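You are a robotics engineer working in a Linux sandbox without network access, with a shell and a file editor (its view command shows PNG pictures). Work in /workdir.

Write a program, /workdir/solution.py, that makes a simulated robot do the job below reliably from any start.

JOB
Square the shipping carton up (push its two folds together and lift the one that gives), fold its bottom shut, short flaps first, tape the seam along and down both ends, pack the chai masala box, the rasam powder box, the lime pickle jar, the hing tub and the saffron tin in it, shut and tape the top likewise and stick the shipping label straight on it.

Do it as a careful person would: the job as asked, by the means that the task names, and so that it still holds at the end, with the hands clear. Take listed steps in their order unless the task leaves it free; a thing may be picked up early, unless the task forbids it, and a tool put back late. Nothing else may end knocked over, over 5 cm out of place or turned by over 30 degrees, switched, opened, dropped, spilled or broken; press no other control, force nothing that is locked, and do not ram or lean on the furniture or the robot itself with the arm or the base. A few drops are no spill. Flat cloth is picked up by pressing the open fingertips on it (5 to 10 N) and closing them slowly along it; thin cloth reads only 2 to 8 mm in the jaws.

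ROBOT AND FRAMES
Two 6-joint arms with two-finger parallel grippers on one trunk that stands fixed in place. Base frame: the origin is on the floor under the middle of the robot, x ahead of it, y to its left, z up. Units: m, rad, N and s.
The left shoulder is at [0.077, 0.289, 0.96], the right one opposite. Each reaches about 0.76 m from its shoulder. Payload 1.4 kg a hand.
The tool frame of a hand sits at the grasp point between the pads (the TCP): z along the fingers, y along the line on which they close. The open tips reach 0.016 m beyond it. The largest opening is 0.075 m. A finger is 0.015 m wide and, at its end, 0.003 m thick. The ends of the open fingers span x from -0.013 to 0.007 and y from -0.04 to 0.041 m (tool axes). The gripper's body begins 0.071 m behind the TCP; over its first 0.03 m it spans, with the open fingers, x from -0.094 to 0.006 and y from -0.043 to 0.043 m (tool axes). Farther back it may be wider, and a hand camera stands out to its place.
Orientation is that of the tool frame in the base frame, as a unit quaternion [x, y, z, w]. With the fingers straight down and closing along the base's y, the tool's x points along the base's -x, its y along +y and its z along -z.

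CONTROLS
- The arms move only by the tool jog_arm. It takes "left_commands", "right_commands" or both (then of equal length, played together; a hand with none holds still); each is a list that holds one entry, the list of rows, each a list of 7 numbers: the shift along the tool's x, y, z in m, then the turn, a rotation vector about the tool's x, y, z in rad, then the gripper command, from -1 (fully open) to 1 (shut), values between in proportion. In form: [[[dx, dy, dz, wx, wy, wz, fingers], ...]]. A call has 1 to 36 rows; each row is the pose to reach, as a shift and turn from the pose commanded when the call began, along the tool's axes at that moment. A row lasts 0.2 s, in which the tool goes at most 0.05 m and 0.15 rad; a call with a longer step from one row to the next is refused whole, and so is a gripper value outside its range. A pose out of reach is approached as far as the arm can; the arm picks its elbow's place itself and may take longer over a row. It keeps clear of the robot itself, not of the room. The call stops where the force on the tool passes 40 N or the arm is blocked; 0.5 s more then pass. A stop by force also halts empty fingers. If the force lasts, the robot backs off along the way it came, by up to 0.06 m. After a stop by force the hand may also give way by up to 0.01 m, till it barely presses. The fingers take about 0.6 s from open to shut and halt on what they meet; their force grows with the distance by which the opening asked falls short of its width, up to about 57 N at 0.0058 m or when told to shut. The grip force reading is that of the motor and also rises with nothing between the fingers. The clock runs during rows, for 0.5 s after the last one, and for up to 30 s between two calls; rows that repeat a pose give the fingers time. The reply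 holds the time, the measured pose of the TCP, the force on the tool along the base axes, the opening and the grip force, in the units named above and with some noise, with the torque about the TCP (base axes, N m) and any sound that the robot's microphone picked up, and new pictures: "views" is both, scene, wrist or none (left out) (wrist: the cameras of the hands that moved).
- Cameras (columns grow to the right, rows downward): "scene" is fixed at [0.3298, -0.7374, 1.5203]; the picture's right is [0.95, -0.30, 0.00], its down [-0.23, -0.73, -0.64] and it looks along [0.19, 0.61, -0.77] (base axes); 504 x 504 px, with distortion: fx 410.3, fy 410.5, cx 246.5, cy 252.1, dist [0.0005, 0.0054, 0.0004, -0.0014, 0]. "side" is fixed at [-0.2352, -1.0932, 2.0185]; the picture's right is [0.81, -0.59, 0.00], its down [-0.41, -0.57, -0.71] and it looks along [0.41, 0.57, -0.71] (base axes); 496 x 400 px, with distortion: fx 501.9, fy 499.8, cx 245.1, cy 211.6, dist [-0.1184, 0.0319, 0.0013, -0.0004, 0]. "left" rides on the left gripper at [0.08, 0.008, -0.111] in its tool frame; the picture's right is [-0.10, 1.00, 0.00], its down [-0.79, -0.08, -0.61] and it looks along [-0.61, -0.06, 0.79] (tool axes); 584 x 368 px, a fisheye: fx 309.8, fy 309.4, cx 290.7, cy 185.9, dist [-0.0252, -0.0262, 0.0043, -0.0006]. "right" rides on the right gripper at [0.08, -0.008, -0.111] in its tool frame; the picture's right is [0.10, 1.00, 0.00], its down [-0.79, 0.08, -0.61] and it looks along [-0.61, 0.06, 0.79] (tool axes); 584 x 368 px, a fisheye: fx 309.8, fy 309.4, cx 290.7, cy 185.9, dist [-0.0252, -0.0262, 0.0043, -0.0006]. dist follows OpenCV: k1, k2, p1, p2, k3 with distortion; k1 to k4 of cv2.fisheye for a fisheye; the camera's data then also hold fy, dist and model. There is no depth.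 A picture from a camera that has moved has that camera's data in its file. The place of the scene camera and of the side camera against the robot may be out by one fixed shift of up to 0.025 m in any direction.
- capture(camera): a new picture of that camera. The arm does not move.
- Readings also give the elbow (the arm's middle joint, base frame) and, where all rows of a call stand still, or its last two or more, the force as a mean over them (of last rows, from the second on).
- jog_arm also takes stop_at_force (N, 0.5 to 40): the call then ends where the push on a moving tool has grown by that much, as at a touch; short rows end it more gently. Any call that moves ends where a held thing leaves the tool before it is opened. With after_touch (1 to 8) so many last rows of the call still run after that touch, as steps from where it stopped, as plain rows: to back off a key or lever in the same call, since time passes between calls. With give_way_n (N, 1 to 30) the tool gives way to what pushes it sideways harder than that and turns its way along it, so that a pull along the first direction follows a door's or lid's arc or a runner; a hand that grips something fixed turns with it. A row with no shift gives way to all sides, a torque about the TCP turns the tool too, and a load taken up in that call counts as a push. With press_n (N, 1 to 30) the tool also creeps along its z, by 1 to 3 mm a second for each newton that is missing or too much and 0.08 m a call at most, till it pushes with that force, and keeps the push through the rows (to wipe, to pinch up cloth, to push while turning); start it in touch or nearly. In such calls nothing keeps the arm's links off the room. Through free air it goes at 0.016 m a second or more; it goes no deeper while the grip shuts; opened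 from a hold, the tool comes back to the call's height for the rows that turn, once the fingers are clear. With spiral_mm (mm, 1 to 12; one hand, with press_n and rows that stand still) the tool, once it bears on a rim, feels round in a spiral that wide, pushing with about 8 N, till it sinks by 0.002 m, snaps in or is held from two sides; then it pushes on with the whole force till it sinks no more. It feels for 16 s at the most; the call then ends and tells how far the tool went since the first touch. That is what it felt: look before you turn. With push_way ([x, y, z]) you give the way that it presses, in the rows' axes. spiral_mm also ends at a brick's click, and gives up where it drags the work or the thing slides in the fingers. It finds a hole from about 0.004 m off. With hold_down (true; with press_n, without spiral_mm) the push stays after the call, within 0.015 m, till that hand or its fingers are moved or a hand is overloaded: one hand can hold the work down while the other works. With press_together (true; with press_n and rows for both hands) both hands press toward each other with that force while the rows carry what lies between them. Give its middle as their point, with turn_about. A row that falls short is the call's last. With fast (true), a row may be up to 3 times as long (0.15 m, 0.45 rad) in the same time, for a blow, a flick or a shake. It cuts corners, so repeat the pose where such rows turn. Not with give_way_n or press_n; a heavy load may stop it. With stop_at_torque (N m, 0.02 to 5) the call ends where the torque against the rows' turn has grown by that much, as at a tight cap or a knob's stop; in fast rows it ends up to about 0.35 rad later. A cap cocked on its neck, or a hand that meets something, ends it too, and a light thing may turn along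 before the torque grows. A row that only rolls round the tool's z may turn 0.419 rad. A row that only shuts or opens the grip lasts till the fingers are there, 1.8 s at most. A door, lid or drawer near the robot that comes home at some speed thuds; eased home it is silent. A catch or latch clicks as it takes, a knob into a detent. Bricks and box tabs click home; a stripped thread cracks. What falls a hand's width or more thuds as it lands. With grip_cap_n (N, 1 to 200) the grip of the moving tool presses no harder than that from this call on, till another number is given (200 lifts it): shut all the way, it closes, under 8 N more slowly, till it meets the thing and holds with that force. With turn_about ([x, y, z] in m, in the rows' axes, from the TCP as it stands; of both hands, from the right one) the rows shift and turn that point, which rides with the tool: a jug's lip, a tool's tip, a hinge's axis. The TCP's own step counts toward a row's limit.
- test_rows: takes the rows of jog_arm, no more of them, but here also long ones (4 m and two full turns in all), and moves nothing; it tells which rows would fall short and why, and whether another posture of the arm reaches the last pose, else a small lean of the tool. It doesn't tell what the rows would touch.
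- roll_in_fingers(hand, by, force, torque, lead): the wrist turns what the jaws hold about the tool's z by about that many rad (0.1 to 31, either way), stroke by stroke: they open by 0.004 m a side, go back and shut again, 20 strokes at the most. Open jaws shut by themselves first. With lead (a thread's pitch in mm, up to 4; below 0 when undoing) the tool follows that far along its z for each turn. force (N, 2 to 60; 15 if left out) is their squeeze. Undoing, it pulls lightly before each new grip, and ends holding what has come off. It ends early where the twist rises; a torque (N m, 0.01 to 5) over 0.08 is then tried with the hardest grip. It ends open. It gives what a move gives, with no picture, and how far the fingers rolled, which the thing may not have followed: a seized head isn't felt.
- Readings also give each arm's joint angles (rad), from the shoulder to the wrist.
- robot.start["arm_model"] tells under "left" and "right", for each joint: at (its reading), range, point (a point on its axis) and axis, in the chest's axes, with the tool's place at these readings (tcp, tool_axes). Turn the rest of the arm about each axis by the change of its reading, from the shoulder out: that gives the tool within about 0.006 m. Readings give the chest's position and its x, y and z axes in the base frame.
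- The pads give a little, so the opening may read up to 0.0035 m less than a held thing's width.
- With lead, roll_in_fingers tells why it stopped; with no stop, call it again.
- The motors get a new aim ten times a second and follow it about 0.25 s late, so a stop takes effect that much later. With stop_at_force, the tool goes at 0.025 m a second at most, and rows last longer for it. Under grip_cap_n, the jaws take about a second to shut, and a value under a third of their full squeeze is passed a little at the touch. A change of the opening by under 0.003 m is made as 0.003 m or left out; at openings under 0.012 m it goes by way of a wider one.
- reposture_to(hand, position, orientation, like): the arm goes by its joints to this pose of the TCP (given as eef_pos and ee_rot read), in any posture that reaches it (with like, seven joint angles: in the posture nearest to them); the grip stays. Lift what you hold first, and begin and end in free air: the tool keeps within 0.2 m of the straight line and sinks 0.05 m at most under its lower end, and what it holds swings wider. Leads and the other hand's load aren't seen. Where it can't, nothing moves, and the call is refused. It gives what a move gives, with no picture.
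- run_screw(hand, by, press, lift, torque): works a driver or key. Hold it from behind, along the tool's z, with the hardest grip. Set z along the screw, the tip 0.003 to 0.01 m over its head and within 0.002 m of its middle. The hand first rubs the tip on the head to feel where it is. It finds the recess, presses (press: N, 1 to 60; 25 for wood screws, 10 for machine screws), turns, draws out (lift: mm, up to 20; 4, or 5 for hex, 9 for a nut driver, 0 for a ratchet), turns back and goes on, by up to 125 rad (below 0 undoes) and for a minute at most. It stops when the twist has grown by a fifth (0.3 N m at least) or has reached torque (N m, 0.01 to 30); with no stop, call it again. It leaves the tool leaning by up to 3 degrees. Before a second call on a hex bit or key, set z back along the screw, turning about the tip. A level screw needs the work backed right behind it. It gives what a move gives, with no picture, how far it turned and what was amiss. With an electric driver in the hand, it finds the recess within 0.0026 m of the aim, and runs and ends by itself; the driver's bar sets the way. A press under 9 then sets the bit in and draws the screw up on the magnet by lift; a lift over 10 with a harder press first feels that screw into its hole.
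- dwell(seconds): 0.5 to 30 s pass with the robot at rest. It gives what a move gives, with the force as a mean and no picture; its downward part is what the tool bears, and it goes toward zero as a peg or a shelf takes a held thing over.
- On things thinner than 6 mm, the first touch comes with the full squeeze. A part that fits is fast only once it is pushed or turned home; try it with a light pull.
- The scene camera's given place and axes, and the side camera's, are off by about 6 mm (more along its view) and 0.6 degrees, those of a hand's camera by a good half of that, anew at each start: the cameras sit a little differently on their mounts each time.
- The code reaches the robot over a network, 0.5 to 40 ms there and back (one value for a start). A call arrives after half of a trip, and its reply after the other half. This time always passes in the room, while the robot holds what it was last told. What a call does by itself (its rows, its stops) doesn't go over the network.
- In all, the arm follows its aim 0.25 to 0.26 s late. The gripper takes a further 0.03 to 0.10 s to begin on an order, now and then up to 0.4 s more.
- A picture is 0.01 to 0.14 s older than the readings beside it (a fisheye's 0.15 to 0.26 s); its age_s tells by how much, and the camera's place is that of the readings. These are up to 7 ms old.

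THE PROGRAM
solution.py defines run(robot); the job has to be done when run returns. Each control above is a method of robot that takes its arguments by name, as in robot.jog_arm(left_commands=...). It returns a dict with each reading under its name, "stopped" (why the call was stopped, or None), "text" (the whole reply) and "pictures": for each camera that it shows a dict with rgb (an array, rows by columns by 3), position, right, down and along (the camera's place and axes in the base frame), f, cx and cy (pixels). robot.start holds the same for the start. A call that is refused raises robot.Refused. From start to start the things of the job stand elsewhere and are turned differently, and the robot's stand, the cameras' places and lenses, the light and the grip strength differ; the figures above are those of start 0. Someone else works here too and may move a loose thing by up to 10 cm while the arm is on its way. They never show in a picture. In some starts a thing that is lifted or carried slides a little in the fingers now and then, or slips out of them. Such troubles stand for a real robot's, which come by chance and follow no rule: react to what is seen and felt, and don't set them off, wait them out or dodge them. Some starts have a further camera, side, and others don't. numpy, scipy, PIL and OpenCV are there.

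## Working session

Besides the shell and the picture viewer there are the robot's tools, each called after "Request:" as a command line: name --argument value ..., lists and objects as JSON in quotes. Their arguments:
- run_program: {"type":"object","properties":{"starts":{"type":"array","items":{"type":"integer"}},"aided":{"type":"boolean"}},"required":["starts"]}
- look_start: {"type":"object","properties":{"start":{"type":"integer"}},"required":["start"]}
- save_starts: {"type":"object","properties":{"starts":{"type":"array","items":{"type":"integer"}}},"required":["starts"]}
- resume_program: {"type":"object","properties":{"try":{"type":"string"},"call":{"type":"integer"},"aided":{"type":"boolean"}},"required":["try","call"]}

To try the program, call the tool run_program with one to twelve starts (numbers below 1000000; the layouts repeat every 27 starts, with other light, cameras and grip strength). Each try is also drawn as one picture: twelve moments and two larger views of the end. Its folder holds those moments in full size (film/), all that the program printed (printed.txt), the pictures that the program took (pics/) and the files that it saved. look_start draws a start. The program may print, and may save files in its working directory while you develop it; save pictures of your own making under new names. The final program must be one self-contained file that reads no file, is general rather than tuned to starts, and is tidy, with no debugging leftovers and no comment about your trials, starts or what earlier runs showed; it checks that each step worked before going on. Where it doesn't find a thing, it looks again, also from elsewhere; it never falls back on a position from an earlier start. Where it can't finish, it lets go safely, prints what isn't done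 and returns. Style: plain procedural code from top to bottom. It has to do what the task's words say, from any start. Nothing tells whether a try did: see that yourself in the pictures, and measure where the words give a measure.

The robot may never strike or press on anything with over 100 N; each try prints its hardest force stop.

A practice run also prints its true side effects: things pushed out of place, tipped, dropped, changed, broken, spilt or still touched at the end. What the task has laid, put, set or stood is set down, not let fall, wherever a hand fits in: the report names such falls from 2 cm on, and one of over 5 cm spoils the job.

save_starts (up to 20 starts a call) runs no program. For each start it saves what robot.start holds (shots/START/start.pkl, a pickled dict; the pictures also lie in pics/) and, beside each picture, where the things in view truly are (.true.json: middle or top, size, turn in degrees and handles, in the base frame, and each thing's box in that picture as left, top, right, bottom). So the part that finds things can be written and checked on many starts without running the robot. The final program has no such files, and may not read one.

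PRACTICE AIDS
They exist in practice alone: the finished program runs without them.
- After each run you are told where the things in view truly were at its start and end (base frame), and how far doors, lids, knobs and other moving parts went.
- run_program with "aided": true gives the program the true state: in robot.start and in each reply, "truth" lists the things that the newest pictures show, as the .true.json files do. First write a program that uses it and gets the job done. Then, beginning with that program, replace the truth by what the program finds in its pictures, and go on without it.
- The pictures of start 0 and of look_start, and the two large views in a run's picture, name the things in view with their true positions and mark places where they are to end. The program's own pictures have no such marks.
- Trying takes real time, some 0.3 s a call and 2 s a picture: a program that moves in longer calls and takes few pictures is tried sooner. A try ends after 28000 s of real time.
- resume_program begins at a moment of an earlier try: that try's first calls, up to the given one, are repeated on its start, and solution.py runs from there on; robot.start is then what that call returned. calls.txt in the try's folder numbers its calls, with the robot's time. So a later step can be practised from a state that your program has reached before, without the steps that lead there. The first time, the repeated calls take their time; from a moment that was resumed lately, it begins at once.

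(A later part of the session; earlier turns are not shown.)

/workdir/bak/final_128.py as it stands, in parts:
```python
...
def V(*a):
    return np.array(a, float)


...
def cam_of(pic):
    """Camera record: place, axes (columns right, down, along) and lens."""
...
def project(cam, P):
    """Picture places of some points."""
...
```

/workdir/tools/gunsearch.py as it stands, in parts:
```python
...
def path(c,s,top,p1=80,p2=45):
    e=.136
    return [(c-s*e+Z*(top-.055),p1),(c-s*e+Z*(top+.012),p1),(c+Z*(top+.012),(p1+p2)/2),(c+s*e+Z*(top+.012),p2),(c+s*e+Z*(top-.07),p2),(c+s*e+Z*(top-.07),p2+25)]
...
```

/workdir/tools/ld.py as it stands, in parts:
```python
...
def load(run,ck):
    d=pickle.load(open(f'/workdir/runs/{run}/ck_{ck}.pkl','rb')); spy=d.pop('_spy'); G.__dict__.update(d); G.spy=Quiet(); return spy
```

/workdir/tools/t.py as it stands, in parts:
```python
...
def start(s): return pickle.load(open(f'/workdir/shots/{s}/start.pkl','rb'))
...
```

View /workdir/v/a.png

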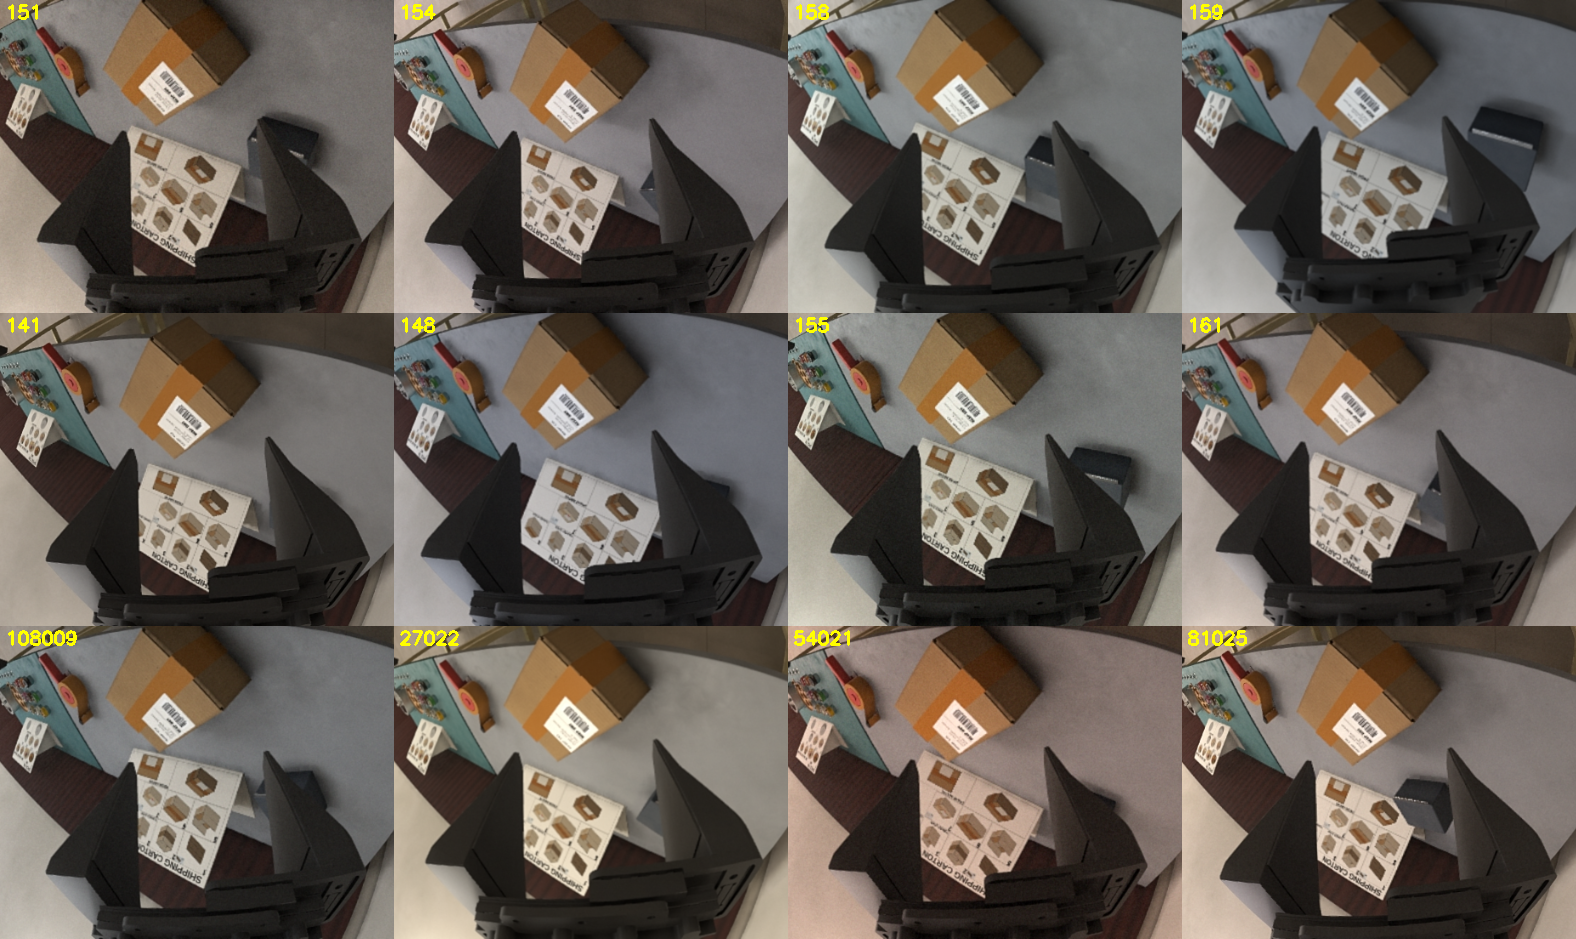

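```bash
cd /workdir; cat > /tmp/chk2.py <<'E'
import glob, os, json, numpy as np, cv2
runs = sorted(glob.glob('/workdir/runs/128_*')+glob.glob('/workdir/runs/129_*')+glob.glob('/workdir/runs/130_*'))
tiles=[]
for r in runs:
    names = sorted(os.path.basename(f)[:-4] for f in glob.glob(r+'/pics/*.png'))
    pairs = [i for i in range(len(names)-2) if names[i].endswith('left') and names[i+1].endswith('right') and names[i+2].endswith('scene') and int(names[i+1][:3])==int(names[i][:3])+1]
    i = pairs[-3]
    print(r, [names[k] for k in pairs[-4:]], len(names), any('side' in n for n in names))
    a = cv2.imread(f'{r}/pics/{names[i]}.png')[0:230, 120:400]
    b = cv2.imread(f'{r}/pics/{names[i+1]}.png')[0:230, 0:250]
    im = np.hstack([a,b])
    im = np.clip(im.astype(float)*1.5,0,255).astype(np.uint8)
    cv2.putText(im, r.split('start')[1], (5,18), 0, .6, (0,255,255), 2)
    tiles.append(im)
cv2.imwrite('/workdir/v/a.png', np.vstack([np.hstack(tiles[i:i+3]) for i in range(0,12,3)]))
E
python3 /tmp/chk2.py
```

```text
/workdir/runs/128_start151 ['306_left', '435_left', '575_left', '630_left'] 204 True
/workdir/runs/128_start154 ['339_left', '463_left', '588_left', '635_left'] 194 True
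/workdir/runs/128_start158 ['337_left', '524_left', '673_left', '716_left'] 219 True
/workdir/runs/128_start159 ['296_left', '419_left', '555_left', '596_left'] 190 True
/workdir/runs/129_start141 ['373_left', '506_left', '642_left', '685_left'] 214 True
/workdir/runs/129_start148 ['355_left', '477_left', '613_left', '655_left'] 205 True
/workdir/runs/129_start155 ['367_left', '490_left', '614_left', '656_left'] 205 True
/workdir/runs/129_start161 ['322_left', '496_left', '621_left', '664_left'] 211 True
/workdir/runs/130_start108009 ['313_left', '453_left', '584_left', '628_left'] 199 True
/workdir/runs/130_start27022 ['340_left', '462_left', '592_left', '658_left'] 210 True
/workdir/runs/130_start54021 ['343_left', '468_left', '592_left', '634_left'] 202 True
/workdir/runs/130_start81025 ['360_left', '490_left', '616_left', '660_left'] 200 True
```

View /workdir/v/a.png

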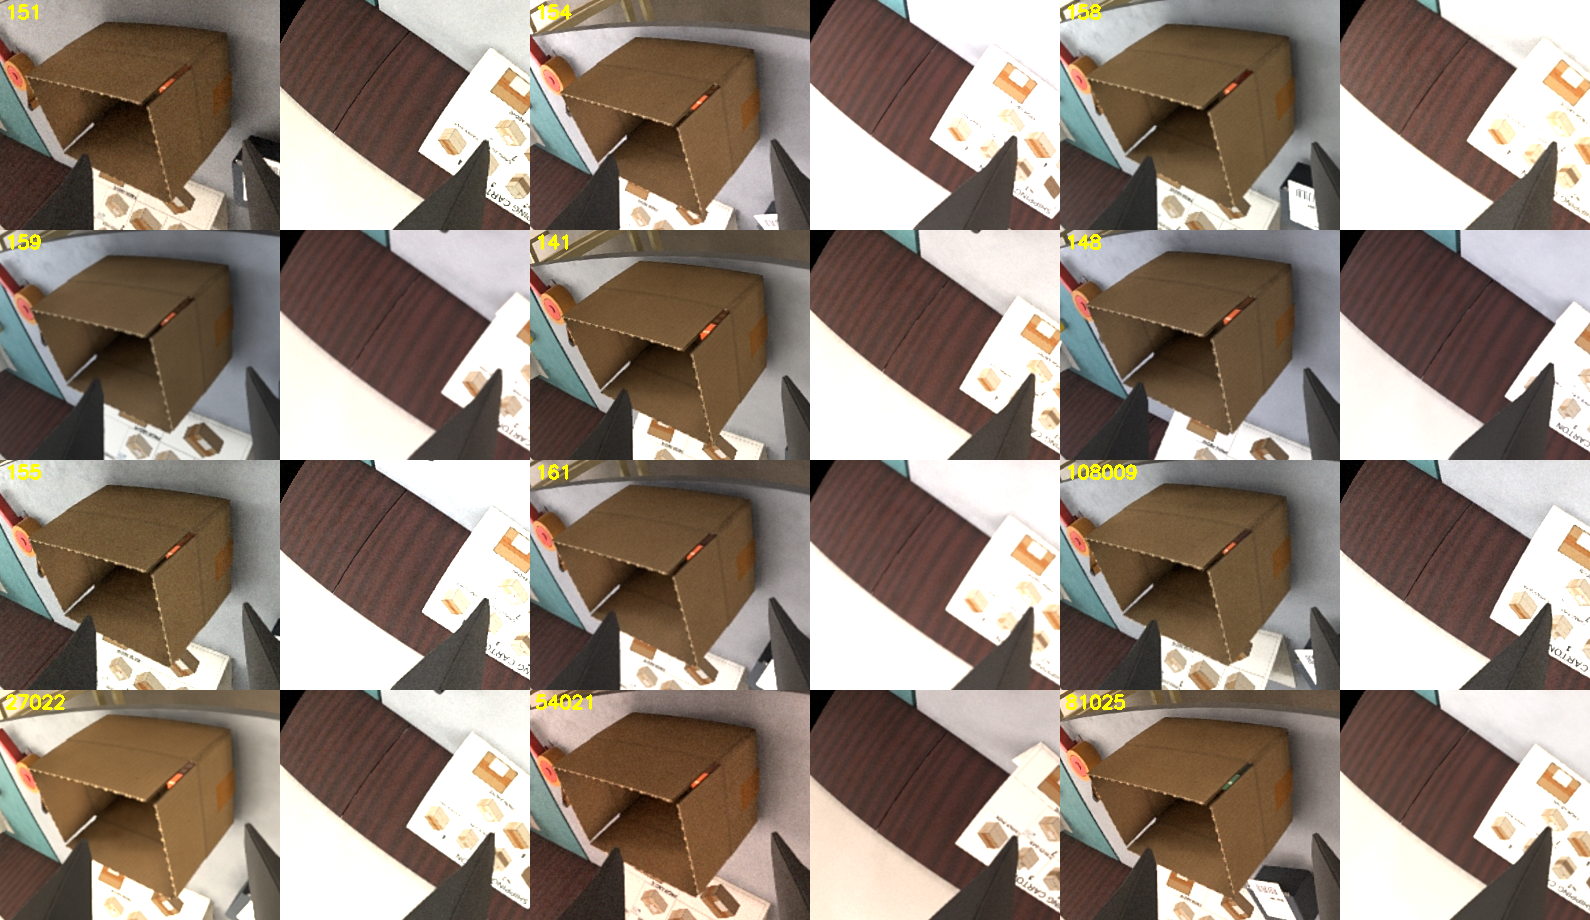

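```bash
cd /workdir; cat > /tmp/chk3.py <<'E'
import glob, os, json, numpy as np, cv2, sys
sys.path.insert(0,'/workdir/bak')
import final_128 as S
runs = sorted(glob.glob('/workdir/runs/128_*')+glob.glob('/workdir/runs/129_*')+glob.glob('/workdir/runs/130_*'))
tiles=[]
for r in runs:
    names = sorted(os.path.basename(f)[:-4] for f in glob.glob(r+'/pics/*.png'))
    pairs = [i for i in range(len(names)-2) if names[i].endswith('left') and names[i+1].endswith('right') and names[i+2].endswith('scene') and int(names[i+1][:3])==int(names[i][:3])+1]
    i = pairs[-3]
    row=[]
    for k,w in ((2,65),(3,50)):
        cam = S.cam_of(json.load(open(f'{r}/pics/{names[i+k]}.json')))
        u,v = S.project(cam, S.V(.44,-.12,.85)).astype(int)
        im = cv2.copyMakeBorder(cv2.imread(f'{r}/pics/{names[i+k]}.png'),100,100,100,100,0)[v+100-w:v+100+w,u+100-w:u+100+w]
        row.append(cv2.resize(im,(260,260),interpolation=cv2.INTER_CUBIC))
    im = np.clip(np.hstack(row).astype(float)*1.3,0,255).astype(np.uint8)
    cv2.putText(im, r.split('start')[1], (5,18), 0, .6, (0,255,255), 2)
    tiles.append(im)
cv2.imwrite('/workdir/v/a.png', np.vstack([np.hstack(tiles[i:i+3]) for i in range(0,12,3)]))
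E
python3 /tmp/chk3.py; echo; for d in runs/*/ shots/*/; do if ls $d/pics/*scene* >/dev/null 2>&1 && ! ls $d/pics/*side* >/dev/null 2>&1; then echo -n "$d "; fi; done; echo; cat src/harness.py
```

```text
runs/050_start5/ runs/055_start5/ runs/060_start5/ runs/061_start5/ runs/064_start5/ runs/068_start5/ runs/070_start5/ 
import pickle, glob, time, os, traceback
def wrap(a,per=360): return (a+per/2)%per-per/2
class Spy:
    """Development harness: wraps the robot, logs to log.txt, keeps the truth apart from the program."""
    def __init__(s,robot,n=0):
        s.robot,s.n,s.T,s.seen,s.t,s.watch,s.fr,s.last=robot,n,{},{},0,False,None,''; s.loud=s.pics=False; s.Refused=robot.Refused; s.f=open('log.txt','a'); s.start=s.take(robot.start); s.k=n
    def take(s,r):
        r=dict(r); t=r.pop('truth',None) or []
        for x in (t.get('things',t) if isinstance(t,dict) else t): s.T[x['name']]=x; s.seen[x['name']]=s.n
        s.t=r.get('t',s.t); return r
    def say(s,*a):
        s.f.write(f'[{s.n} {s.t:.0f}s] '+' '.join(f'{x:.4g}' if isinstance(x,float) else str(x) for x in a)+'\n'); s.f.flush()
    def __getattr__(s,name):
        fn=getattr(s.robot,name)
        def call(**kw):
            if s.pics and name=='jog_arm' and 'views' not in kw: kw['views']='scene'
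            r=fn(**kw); s.n+=1
            r=s.take(r)
            known=('stops so far','t:','left_','right_','chest','left joints','right joints')
            extra=[l for l in r['text'].split('\n') if l.strip() and not l.startswith(known)] if name!='capture' else []
            if extra or r.get('stopped'): s.say('   >>',' | '.join(extra)[:130],*((r['left_force'],r['right_force']) if r.get('stopped') else ()))
            if s.watch and name=='jog_arm':
                st=s.state()
                if st!=s.last or s.loud: s.say('     ~',st,*((r['left_force'],r['right_force']) if s.loud else ()))
                s.last=st
            return r
        return call
    def fresh(s,n,age=6): return s.T.get(n) if s.n-s.seen.get(n,-99)<=age else None
    def state(s,age=0):
        C='shipping carton'; out=[f"{n[16:].replace(' flap','').replace(' bottom','B').replace(' top','T').replace(' wall','W')}={t['now']:.0f}" for n,t in sorted(s.T.items()) if 'now' in t and s.fresh(n,age) and ('wall' in n and 'left' in n and abs(t['now']-90)>2.5 or 'flap' in n and abs(t['now'])>2.5 and abs(t['now']-90)>.6)]
        t=s.fresh(C,age)
        return ' '.join(out)+(f" {t['centre']} yaw {t['yaw']:.0f}"+(f" tilt {t['tilt']}" if t['tilt']!=90 else '') if t else '')
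    def true_flat(s):
        b,l=s.T['shipping carton back wall'],s.T['shipping carton left wall']
        u=unit((V(*l['centre'])-V(*b['centre']))*V(1,1,0)); c=V(*b['centre'])+u*0.085
        return V(c[0],c[1],math.atan2(u[1],u[0])-math.pi/2)
    def framed(s,flat):
        try: s.fr=(s.true_flat(),V(*flat)); s.say('frame off',((s.fr[1]-s.fr[0])[:2]*1e3).round(),round(wrap(math.degrees(s.fr[1][2]-s.fr[0][2])),1))
        except KeyError: s.fr=(np.zeros(3),np.zeros(3))
    def to(s,p,yaw=0):
        tf,fl=s.fr; d=deg(wrap(math.degrees(fl[2]-tf[2])))
        return V(*(fl[:2]+(rot(Z,d)@V(p[0]-tf[0],p[1]-tf[1],0))[:2]),p[2] if len(p)>2 else 0),yaw+math.degrees(d)
    def thing(s,name):
        t=s.fresh({'gun':'red tape gun','label':'shipping label'}.get(name,name),12)
        if not t: return
        p,y=s.to(t['centre'],t['yaw']); x=G.at[name]
        s.say('     err',name,((x[:2]-p[:2])*1e3).round(),'' if name in GOODS and G.goods[name][3] else round(wrap(math.degrees(x[2])-y-(90 if name=='label' else 0),360 if name in('gun','label') else 180)),'tilt',t['tilt'])
    def keep(s,kind,cams,**d):
        pickle.dump(dict(d,cams=[slim(c) for c in cams],cast=G.cast,level=G.level,T={k:v for k,v in s.T.items() if s.fresh(k)},fr=s.fr),open(f'd_{kind}_{s.n:03d}.pkl','wb'))
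    def true_box(s):
        w={k:s.fresh('shipping carton'+k) for k in (' left wall',' right wall','',' back wall')}; P={k:s.to(t['centre'])[0] for k,t in w.items() if t}
        c=(P[' left wall']+P[' right wall'])/2 if ' left wall' in P and ' right wall' in P else (P['']+P[' back wall'])/2 if '' in P and ' back wall' in P else None
        t=w[''] or w[' back wall']
        return c,(wrap(s.to(t['centre'],t['yaw'])[1]+90,180) if t and 'yaw' in t else None)
    def box(s,cams,best,free):
        n=best[0]; c,psi=s.true_box() if s.T else (None,None)
        s.say('   box',n['c'][:2].round(3),round(math.degrees(n['psi'])),*(f"{k}={math.degrees(n[k]) if k=='skew' else n[k]:.0f}" for k in free),f'{best[1]:.2f}/{best[2]:.2f}',
              'err',c is not None and ((n['c']-c)[:2]*1e3).round(),psi is not None and round(math.degrees(n['psi'])-psi),'|',s.state(6).split(' [')[0])
        s.keep('box',cams,best=best,free=free)
    def lying(s,cams,x,pure,cover):
        c,_=s.true_box() if s.T else (None,None)
        s.say('   lying',x[:2].round(3),np.degrees(x[2:]).round(),f'{pure:.2f}/{cover:.2f}','err',c is not None and ((x[:2]-c[:2])*1e3).round(),'|',s.state(6)); s.keep('lying',cams,x=x)
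    def flat(s,cams,x,pure,cover):
        try: t=s.true_flat(); p,y=s.to(t,math.degrees(t[2])); e=(((x-p)[:2]*1e3).round(),round(wrap(math.degrees(x[2])-y)))
        except KeyError: e=''
        s.say('   flat',x[:2].round(3),round(math.degrees(x[2])),f'{pure:.2f}/{cover:.2f}','err',*e)
    def label(s):
        t=s.fresh('shipping label'); c,psi=s.true_box() if s.T else (None,None)
        if t and c is not None:
            p,y=s.to(t['centre'],t['yaw']); s.say('     label vuz',((p-c)@rot(Z,deg(psi))*1e3).round(),'turn',round(wrap(y-psi,90),1),'tilt',t['tilt'])
    def gun(s,tag):
        if not s.T: return
        if not s.fresh('red tape gun',0): snap('scene')
        t=s.fresh('red tape gun',0)
        if not t: return
        p,R=pose('right'); Rg=R@G.grasp[1].T; o=p-Rg@G.grasp[0]; A=rot(Z,G.box.psi)
        s.say('     gun',tag,'true-model vuz',(A.T@(s.to(t['centre'])[0]-o)*1e3).round(),'tilt',t['tilt'],round(math.degrees(math.acos(Rg[2,2]))),'roller',(A.T@(fingertip('right')-G.box.c)*1e3).round())
def slim(cam): return {k:v for k,v in cam.items() if k in('p','R','f','c','k','fish','rgb','name','arms')}
def ckpt(name):
    d={k:v for k,v in G.__dict__.items() if k not in('robot','say','spy')}; d['_spy']={k:getattr(G.spy,k) for k in ('n','T','seen','fr')}
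    pickle.dump(d,open(f'ck_{name}.pkl','wb')); log('== ckpt',name,'call',G.spy.n,time.strftime('%H:%M:%S'),f'cpu {time.process_time():.0f}')
def devrun(robot,last=99,src=None,first=0,watch=(),pics=(),loud=False,ck=None,exp=None):
    spy=Spy(robot); spy.loud=loud
    if src:
        d=pickle.load(open(glob.glob(f'/workdir/runs/{src}/ck_{ck or first}.pkl')[0],'rb')); spy.__dict__.update(d.pop('_spy')); G.refusals=0; G.goods=dict(GOODS); G.__dict__.update(d); G.robot=spy
    else: begin(spy)
    G.say,G.spy=spy.say,spy
    try:
        if exp: spy.watch=bool(watch); exp()
        for i,(name,step) in enumerate(STEPS):
            if first<=i<=last:
                log('==',i,name); spy.watch=i in watch; spy.pics=i in pics; step(); ckpt(i+1)
    except Trouble as e: log('TROUBLE',e)
    except Exception: log('CRASH',traceback.format_exc())
def state(tag,box=None):
    box=box or (G.box.c,G.box.psi); A=rot(Z,box[1]); c,psi=G.spy.true_box()
    log('  ',tag,*(f"{h[0]} at {((fingertip(h)-box[0])@A*1e3).round()} F {(V(*G.r[h+'_force'])@A).round()}" for h in HANDS),'box',c is not None and ((c-box[0])@A*1e3)[:2].round(),psi is not None and round(psi-math.degrees(box[1]),1),G.spy.T['shipping carton']['tilt'])
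```

View /workdir/v/a.png

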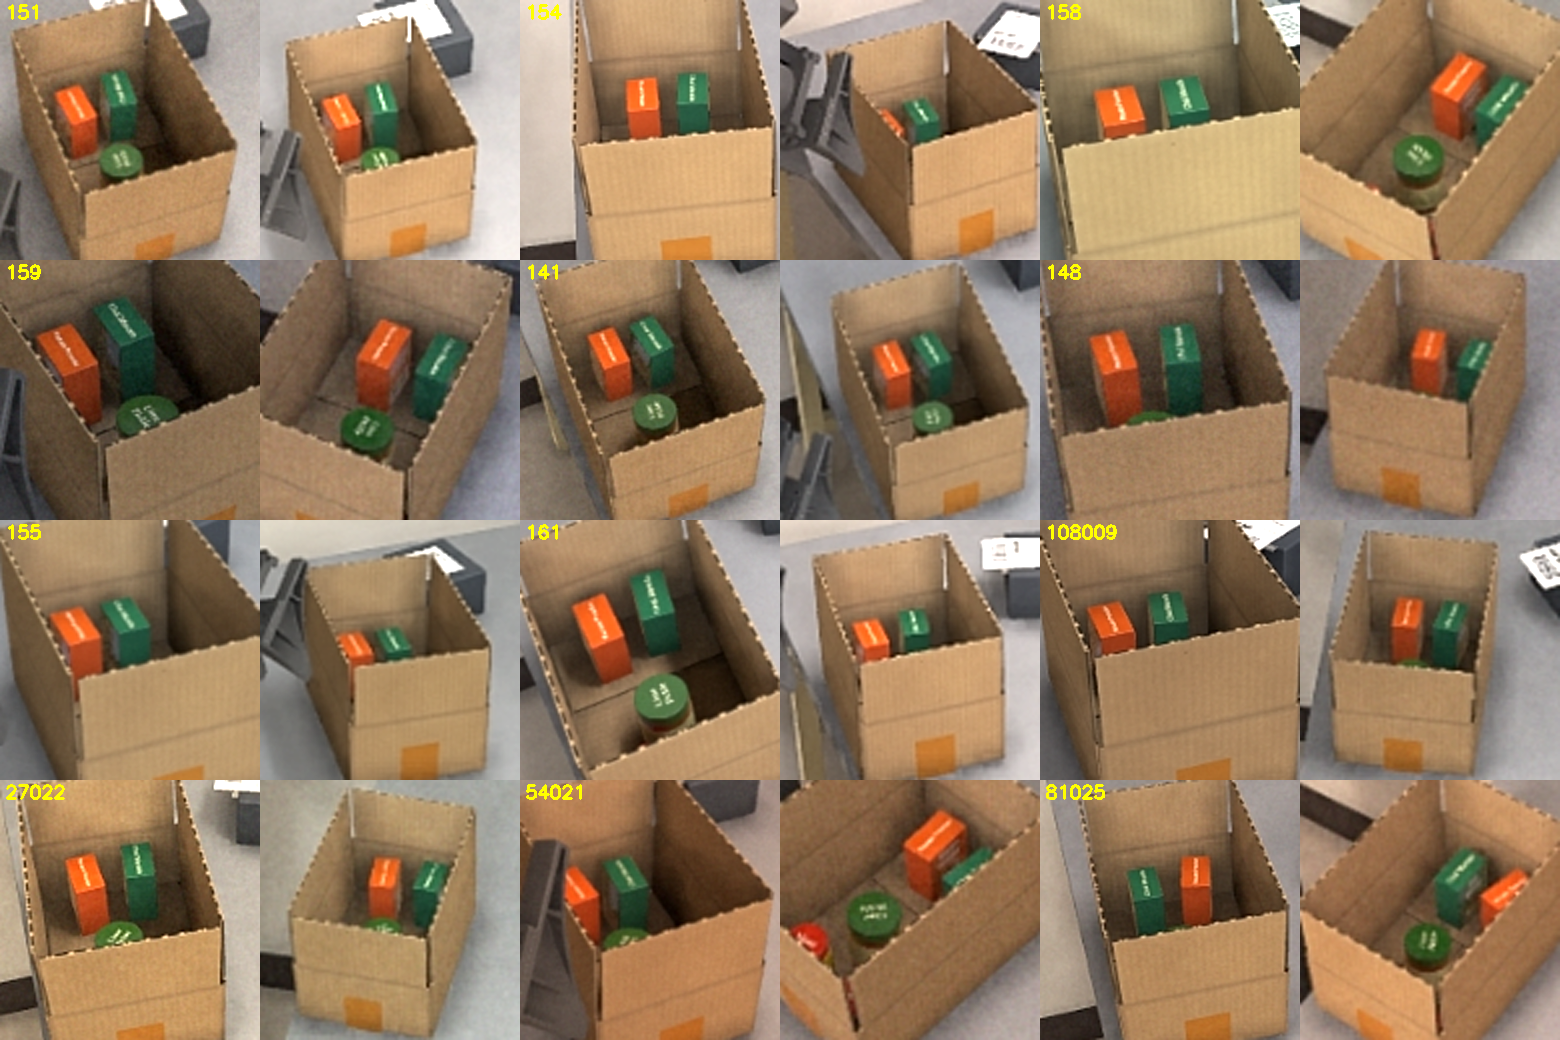

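```bash
cd /workdir
cat > /tmp/noside.py <<'E'
_begin = begin
def begin(robot):
    robot.start['pictures'] = {k: v for k, v in robot.start['pictures'].items() if k != 'side'}
    _begin(robot)
E
python3 tools/build.py "last=10" /tmp/noside.py; tail -12 solution.py
```

```text
    except Trouble as e: log('TROUBLE',e)
    except Exception: log('CRASH',traceback.format_exc())
def state(tag,box=None):
    box=box or (G.box.c,G.box.psi); A=rot(Z,box[1]); c,psi=G.spy.true_box()
    log('  ',tag,*(f"{h[0]} at {((fingertip(h)-box[0])@A*1e3).round()} F {(V(*G.r[h+'_force'])@A).round()}" for h in HANDS),'box',c is not None and ((c-box[0])@A*1e3)[:2].round(),psi is not None and round(psi-math.degrees(box[1]),1),G.spy.T['shipping carton']['tilt'])
_begin = begin
def begin(robot):
    robot.start['pictures'] = {k: v for k, v in robot.start['pictures'].items() if k != 'side'}
    _begin(robot)

def run(robot):
    devrun(robot,last=10)
```

Request:
run_program --starts '[151,159,54021,27022]' --aided true

```text
start 151: the program ran to its end; ended at 1011 s after 546 calls; force stops 6, the hardest at 44 N; side effects: none; picture: runs/131_start151/film.png
truly, at the start (base frame, m): shipping carton middle [0.395, -0.131, 0.742], turned -94.0 degrees; chai masala box middle [0.545, 0.207, 0.777], turned -155.0 degrees; shipping carton inside top [0.351, -0.128, 0.828], turned -94.0 degrees; rasam powder box middle [0.287, 0.25, 0.777], turned 90.0 degrees; lime pickle jar middle [0.268, 0.074, 0.775], turned 79.0 degrees; hing tub middle [0.357, 0.19, 0.771], turned -21.0 degrees; saffron tin middle [0.411, 0.117, 0.758], turned -74.0 degrees; shipping label middle [0.553, 0.09, 0.815], turned -90.0 degrees; shipping carton left bottom flap middle [0.308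, -0.09, 0.749], turned to 0.0 degrees (shut 90.0, open 0.0); shipping carton front bottom flap middle [0.302, -0.125, 0.742], turned to 0.0 degrees (shut 90.0, open 0.0); shipping carton left wall middle [0.398, -0.096, 0.749], turned to 2.0 degrees (shut 90.0, open 0.0); shipping carton back bottom flap middle [0.291, -0.294, 0.752], turned to 0.0 degrees (shut 90.0, open 0.0); shipping carton back wall middle [0.385, -0.3, 0.752], turned to 178.0 degrees (shut 90.0, open 0.0); shipping carton right bottom flap middle [0.293, -0.33, 0.745], turned to -0.0 degrees (shut 90.0, open 0.0); shipping carton left top flap middle [0.487, -0.101, 0.749], turned to 0.0 degrees (shut 90.0, open 0.0); shipping carton front top flap middle [0.489, -0.137, 0.742], turned to 0.0 degrees (shut 90.0, open 0.0)
truly, at the end (base frame, m): shipping carton middle [0.477, -0.076, 0.792], turned -50.0 degrees; chai masala box middle [0.382, -0.054, 0.785], turned 125.0 degrees; shipping carton inside top [0.411, -0.132, 0.748], turned -50.0 degrees; lime pickle jar middle [0.419, -0.151, 0.781], turned 127.0 degrees; hing tub middle [0.441, -0.21, 0.778], turned -61.0 degrees; shipping label middle [0.445, -0.106, 0.845], turned -143.0 degrees; shipping carton left top flap middle [0.358, -0.071, 0.839], turned to 89.8 degrees (shut 90.0, open 0.0); shipping carton back top flap middle [0.375, -0.157, 0.843], turned to 90.0 degrees (shut 90.0, open 0.0); shipping carton back wall middle [0.342, -0.184, 0.792], turned to 88.5 degrees (shut 90.0, open 0.0); shipping carton left wall middle [0.331, -0.037, 0.792], turned to 91.5 degrees (shut 90.0, open 0.0); shipping carton right top flap middle [0.461, -0.19, 0.839], turned to 89.8 degrees (shut 90.0, open 0.0); shipping carton front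 top flap middle [0.444, -0.104, 0.843], turned to 90.1 degrees (shut 90.0, open 0.0); shipping carton left bottom flap middle [0.358, -0.071, 0.745], turned to 89.7 degrees (shut 90.0, open 0.0); shipping carton back bottom flap middle [0.375, -0.157, 0.742], turned to 90.0 degrees (shut 90.0, open 0.0); shipping carton right wall middle [0.488, -0.224, 0.792], turned to 91.5 degrees (shut 90.0, open 0.0); label feeder middle [0.579, 0.09, 0.777], turned -90.0 degrees
truly, parts that move: shipping carton left bottom flap turns from 90 (shut) to 0 (open) degrees: 0 at the start, 0 to 94.3 on the way, 89.7 at the end; shipping carton front bottom flap turns from 90 (shut) to 0 (open) degrees: 0 at the start, -1.5 to 90.3 on the way, 90 at the end; shipping carton left wall turns from 90 (shut) to 0 (open) degrees: 2 at the start, 2 to 135 on the way, 91.5 at the end; shipping carton back bottom flap turns from 90 (shut) to 0 (open) degrees: 0 at the start, -25.8 to 90.3 on the way, 90 at the end; shipping carton back wall turns from 90 (shut) to 0 (open) degrees: 178 at the start, 45 to 178 on the way, 88.5 at the end; shipping carton right bottom flap turns from 90 (shut) to 0 (open) degrees: -0 at the start, -0 to 98.9 on the way, 89.7 at the end; shipping carton left top flap turns from 90 (shut) to 0 (open) degrees: 0 at the start, -0.1 to 94.1 on the way, 89.8 at the end; shipping carton front top flap turns from 90 (shut) to 0 (open) degrees: 0 at the start, -0.9 to 90.3 on the way, 90.1 at the end

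start 159: the program ran to its end; ended at 1029 s after 558 calls; force stops 0; side effects: none; picture: runs/131_start159/film.png
truly, at the start (base frame, m): shipping carton middle [0.405, -0.148, 0.742], turned -91.0 degrees; chai masala box middle [0.337, 0.244, 0.777], turned -9.0 degrees; shipping carton inside top [0.361, -0.147, 0.828], turned -91.0 degrees; rasam powder box middle [0.542, 0.348, 0.777], turned 63.0 degrees; lime pickle jar middle [0.352, 0.323, 0.775], turned 37.0 degrees; hing tub middle [0.509, 0.022, 0.771], turned -62.0 degrees; saffron tin middle [0.383, 0.1, 0.758], turned -51.0 degrees; shipping label middle [0.489, 0.167, 0.815], turned -86.0 degrees; shipping carton left bottom flap middle [0.316, -0.112, 0.749], turned to 0.0 degrees (shut 90.0, open 0.0); shipping carton front bottom flap middle [0.311, -0.147, 0.742], turned to 0.0 degrees (shut 90.0, open 0.0); shipping carton left wall middle [0.406, -0.113, 0.749], turned to 2.0 degrees (shut 90.0, open 0.0); shipping carton back bottom flap middle [0.308, -0.316, 0.752], turned to 0.0 degrees (shut 90.0, open 0.0); shipping carton left top flap middle [0.496, -0.115, 0.749], turned to 0.0 degrees (shut 90.0, open 0.0); shipping carton back wall middle [0.402, -0.318, 0.752], turned to 178.0 degrees (shut 90.0, open 0.0); shipping carton front top flap middle [0.499, -0.15, 0.742], turned to 0.0 degrees (shut 90.0, open 0.0); shipping carton right bottom flap middle [0.311, -0.352, 0.745], turned to -0.0 degrees (shut 90.0, open 0.0)
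truly, at the end (base frame, m): shipping carton middle [0.47, -0.077, 0.792], turned -49.0 degrees; chai masala box middle [0.373, -0.052, 0.785], turned -55.0 degrees; shipping carton inside top [0.404, -0.133, 0.748], turned -49.0 degrees; rasam powder box middle [0.331, -0.093, 0.785], turned -48.0 degrees; lime pickle jar middle [0.417, -0.158, 0.781], turned -52.0 degrees; hing tub middle [0.441, -0.219, 0.778], turned 5.0 degrees; saffron tin middle [0.483, -0.186, 0.765], turned -78.0 degrees; shipping label middle [0.438, -0.098, 0.845], turned -137.0 degrees; shipping carton left top flap middle [0.353, -0.074, 0.839], turned to 89.9 degrees (shut 90.0, open 0.0); shipping carton back top flap middle [0.371, -0.162, 0.843], turned to 90.0 degrees (shut 90.0, open 0.0); shipping carton back wall middle [0.338, -0.19, 0.792], turned to 90.1 degrees (shut 90.0, open 0.0); shipping carton left wall middle [0.324, -0.041, 0.792], turned to 89.9 degrees (shut 90.0, open 0.0); shipping carton right top flap middle [0.456, -0.193, 0.839], turned to 89.9 degrees (shut 90.0, open 0.0); shipping carton front top flap middle [0.437, -0.105, 0.843], turned to 90.1 degrees (shut 90.0, open 0.0); label feeder middle [0.515, 0.168, 0.777], turned -86.0 degrees; shipping carton left bottom flap middle [0.353, -0.074, 0.745], turned to 89.7 degrees (shut 90.0, open 0.0)
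truly, parts that move: shipping carton left bottom flap turns from 90 (shut) to 0 (open) degrees: 0 at the start, -0.1 to 95.5 on the way, 89.7 at the end; shipping carton front bottom flap turns from 90 (shut) to 0 (open) degrees: 0 at the start, -1.8 to 90.3 on the way, 90 at the end; shipping carton left wall turns from 90 (shut) to 0 (open) degrees: 2 at the start, 2 to 105.2 on the way, 89.9 at the end; shipping carton back bottom flap turns from 90 (shut) to 0 (open) degrees: 0 at the start, -25.8 to 90.3 on the way, 90 at the end; shipping carton left top flap turns from 90 (shut) to 0 (open) degrees: 0 at the start, -0.1 to 96.2 on the way, 89.9 at the end; shipping carton back wall turns from 90 (shut) to 0 (open) degrees: 178 at the start, 45 to 178 on the way, 90.1 at the end; shipping carton front top flap turns from 90 (shut) to 0 (open) degrees: 0 at the start, -0.9 to 90.3 on the way, 90.1 at the end; shipping carton right bottom flap turns from 90 (shut) to 0 (open) degrees: -0 at the start, -0 to 100.5 on the way, 89.7 at the end

start 54021: the program ran to its end; ended at 1022 s after 562 calls; force stops 0; side effects: none; picture: runs/131_start54021/film.png
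truly, at the start (base frame, m): shipping carton middle [0.489, -0.131, 0.742], turned -90.0 degrees; chai masala box middle [0.42, 0.239, 0.777], turned -142.0 degrees; shipping carton inside top [0.444, -0.131, 0.828], turned -90.0 degrees; rasam powder box middle [0.532, 0.168, 0.777], turned 91.0 degrees; lime pickle jar middle [0.463, 0.068, 0.775], turned -95.0 degrees; hing tub middle [0.346, 0.077, 0.771], turned 24.0 degrees; saffron tin middle [0.567, 0.357, 0.758], turned -31.0 degrees; shipping label middle [0.651, 0.138, 0.815], turned -93.0 degrees; shipping carton left bottom flap middle [0.399, -0.095, 0.749], turned to 0.0 degrees (shut 90.0, open 0.0); shipping carton front bottom flap middle [0.395, -0.13, 0.742], turned to 0.0 degrees (shut 90.0, open 0.0); shipping carton left wall middle [0.489, -0.096, 0.749], turned to 2.0 degrees (shut 90.0, open 0.0); shipping carton back bottom flap middle [0.394, -0.3, 0.752], turned to 0.0 degrees (shut 90.0, open 0.0); shipping carton right bottom flap middle [0.398, -0.335, 0.745], turned to -0.0 degrees (shut 90.0, open 0.0); shipping carton back wall middle [0.488, -0.301, 0.752], turned to 178.0 degrees (shut 90.0, open 0.0); shipping carton left top flap middle [0.579, -0.096, 0.749], turned to 0.0 degrees (shut 90.0, open 0.0); shipping carton front top flap middle [0.583, -0.131, 0.742], turned to 0.0 degrees (shut 90.0, open 0.0)
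truly, at the end (base frame, m): shipping carton middle [0.486, -0.064, 0.792], turned -50.0 degrees; chai masala box middle [0.39, -0.038, 0.785], turned 124.0 degrees; shipping carton inside top [0.419, -0.119, 0.748], turned -50.0 degrees; rasam powder box middle [0.346, -0.076, 0.785], turned 133.0 degrees; lime pickle jar middle [0.429, -0.14, 0.781], turned -83.0 degrees; hing tub middle [0.447, -0.204, 0.778], turned 66.0 degrees; saffron tin middle [0.493, -0.167, 0.765], turned -60.0 degrees; shipping label middle [0.451, -0.092, 0.845], turned -137.0 degrees; shipping carton left top flap middle [0.371, -0.06, 0.839], turned to 89.9 degrees (shut 90.0, open 0.0); shipping carton left wall middle [0.343, -0.027, 0.792], turned to 88.8 degrees (shut 90.0, open 0.0); shipping carton back top flap middle [0.388, -0.15, 0.843], turned to 90.0 degrees (shut 90.0, open 0.0); shipping carton back wall middle [0.354, -0.177, 0.792], turned to 91.2 degrees (shut 90.0, open 0.0); shipping carton front top flap middle [0.453, -0.092, 0.843], turned to 90.1 degrees (shut 90.0, open 0.0); shipping carton right top flap middle [0.47, -0.182, 0.839], turned to 89.9 degrees (shut 90.0, open 0.0); shipping carton left bottom flap middle [0.371, -0.06, 0.745], turned to 89.7 degrees (shut 90.0, open 0.0); shipping carton back bottom flap middle [0.388, -0.15, 0.742], turned to 90.0 degrees (shut 90.0, open 0.0)
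truly, parts that move: shipping carton left bottom flap turns from 90 (shut) to 0 (open) degrees: 0 at the start, 0 to 94.8 on the way, 89.7 at the end; shipping carton front bottom flap turns from 90 (shut) to 0 (open) degrees: 0 at the start, -1.5 to 90.3 on the way, 90 at the end; shipping carton left wall turns from 90 (shut) to 0 (open) degrees: 2 at the start, 2 to 101.7 on the way, 88.8 at the end; shipping carton back bottom flap turns from 90 (shut) to 0 (open) degrees: 0 at the start, -25.4 to 90.3 on the way, 90 at the end; shipping carton right bottom flap turns from 90 (shut) to 0 (open) degrees: -0 at the start, -0.1 to 100.2 on the way, 89.7 at the end; shipping carton back wall turns from 90 (shut) to 0 (open) degrees: 178 at the start, 45 to 178 on the way, 91.2 at the end; shipping carton left top flap turns from 90 (shut) to 0 (open) degrees: 0 at the start, -0.2 to 95.5 on the way, 89.9 at the end; shipping carton front top flap turns from 90 (shut) to 0 (open) degrees: 0 at the start, -0.1 to 90.3 on the way, 90.1 at the end

start 27022: the program ran to its end; ended at 1086 s after 607 calls; force stops 0; side effects: none; picture: runs/131_start27022/film.png
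truly, at the start (base frame, m): chai masala box middle [0.407, 0.255, 0.777], turned -69.0 degrees; shipping carton inside top [0.509, -0.139, 0.828], turned -114.0 degrees; rasam powder box middle [0.394, 0.112, 0.777], turned -106.0 degrees; lime pickle jar middle [0.47, 0.076, 0.775], turned 149.0 degrees; hing tub middle [0.511, 0.164, 0.771], turned 150.0 degrees; saffron tin middle [0.588, 0.261, 0.758], turned -157.0 degrees; shipping label middle [0.671, 0.101, 0.815], turned -112.0 degrees; shipping carton front bottom flap middle [0.464, -0.119, 0.742], turned to 0.0 degrees (shut 90.0, open 0.0); shipping carton left bottom flap middle [0.482, -0.088, 0.749], turned to 0.0 degrees (shut 90.0, open 0.0); shipping carton back bottom flap middle [0.394, -0.274, 0.752], turned to 0.0 degrees (shut 90.0, open 0.0); shipping carton right bottom flap middle [0.384, -0.308, 0.745], turned to -0.0 degrees (shut 90.0, open 0.0); shipping carton left wall middle [0.564, -0.125, 0.749], turned to 2.0 degrees (shut 90.0, open 0.0); shipping carton back wall middle [0.48, -0.312, 0.752], turned to 178.0 degrees (shut 90.0, open 0.0); shipping carton right wall middle [0.466, -0.345, 0.745], turned to 2.0 degrees (shut 90.0, open 0.0); shipping carton left top flap middle [0.646, -0.162, 0.749], turned to 0.0 degrees (shut 90.0, open 0.0); shipping carton front top flap middle [0.635, -0.196, 0.742], turned to 0.0 degrees (shut 90.0, open 0.0)
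truly, at the end (base frame, m): shipping carton middle [0.485, -0.07, 0.792], turned -48.0 degrees; chai masala box middle [0.384, -0.039, 0.785], turned -43.0 degrees; shipping carton inside top [0.421, -0.127, 0.748], turned -48.0 degrees; rasam powder box middle [0.35, -0.088, 0.785], turned -46.0 degrees; lime pickle jar middle [0.434, -0.147, 0.781], turned 156.0 degrees; hing tub middle [0.453, -0.212, 0.778], turned 115.0 degrees; saffron tin middle [0.493, -0.174, 0.765], turned 125.0 degrees; shipping label middle [0.45, -0.085, 0.845], turned -135.0 degrees; shipping carton left top flap middle [0.367, -0.068, 0.839], turned to 89.9 degrees (shut 90.0, open 0.0); shipping carton back top flap middle [0.387, -0.155, 0.843], turned to 90.0 degrees (shut 90.0, open 0.0); shipping carton back wall middle [0.354, -0.184, 0.792], turned to 89.4 degrees (shut 90.0, open 0.0); shipping carton left wall middle [0.339, -0.036, 0.792], turned to 90.5 degrees (shut 90.0, open 0.0); shipping carton right top flap middle [0.472, -0.185, 0.839], turned to 89.9 degrees (shut 90.0, open 0.0); shipping carton front top flap middle [0.453, -0.098, 0.843], turned to 90.2 degrees (shut 90.0, open 0.0); shipping carton left bottom flap middle [0.367, -0.068, 0.745], turned to 89.7 degrees (shut 90.0, open 0.0); shipping carton back bottom flap middle [0.387, -0.155, 0.742], turned to 90.0 degrees (shut 90.0, open 0.0)
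truly, parts that move: shipping carton front bottom flap turns from 90 (shut) to 0 (open) degrees: 0 at the start, -1.4 to 90.3 on the way, 90 at the end; shipping carton left bottom flap turns from 90 (shut) to 0 (open) degrees: 0 at the start, 0 to 96.4 on the way, 89.7 at the end; shipping carton back bottom flap turns from 90 (shut) to 0 (open) degrees: 0 at the start, -26.3 to 90.3 on the way, 90 at the end; shipping carton right bottom flap turns from 90 (shut) to 0 (open) degrees: -0 at the start, -0 to 100.4 on the way, 89.7 at the end; shipping carton left wall turns from 90 (shut) to 0 (open) degrees: 2 at the start, 2 to 103.1 on the way, 90.5 at the end; shipping carton back wall turns from 90 (shut) to 0 (open) degrees: 178 at the start, 45 to 178 on the way, 89.4 at the end; shipping carton right wall turns from 90 (shut) to 0 (open) degrees: 2 at the start, 2 to 135 on the way, 90.6 at the end; shipping carton left top flap turns from 90 (shut) to 0 (open) degrees: 0 at the start, -1.5 to 95.7 on the way, 89.9 at the end
```

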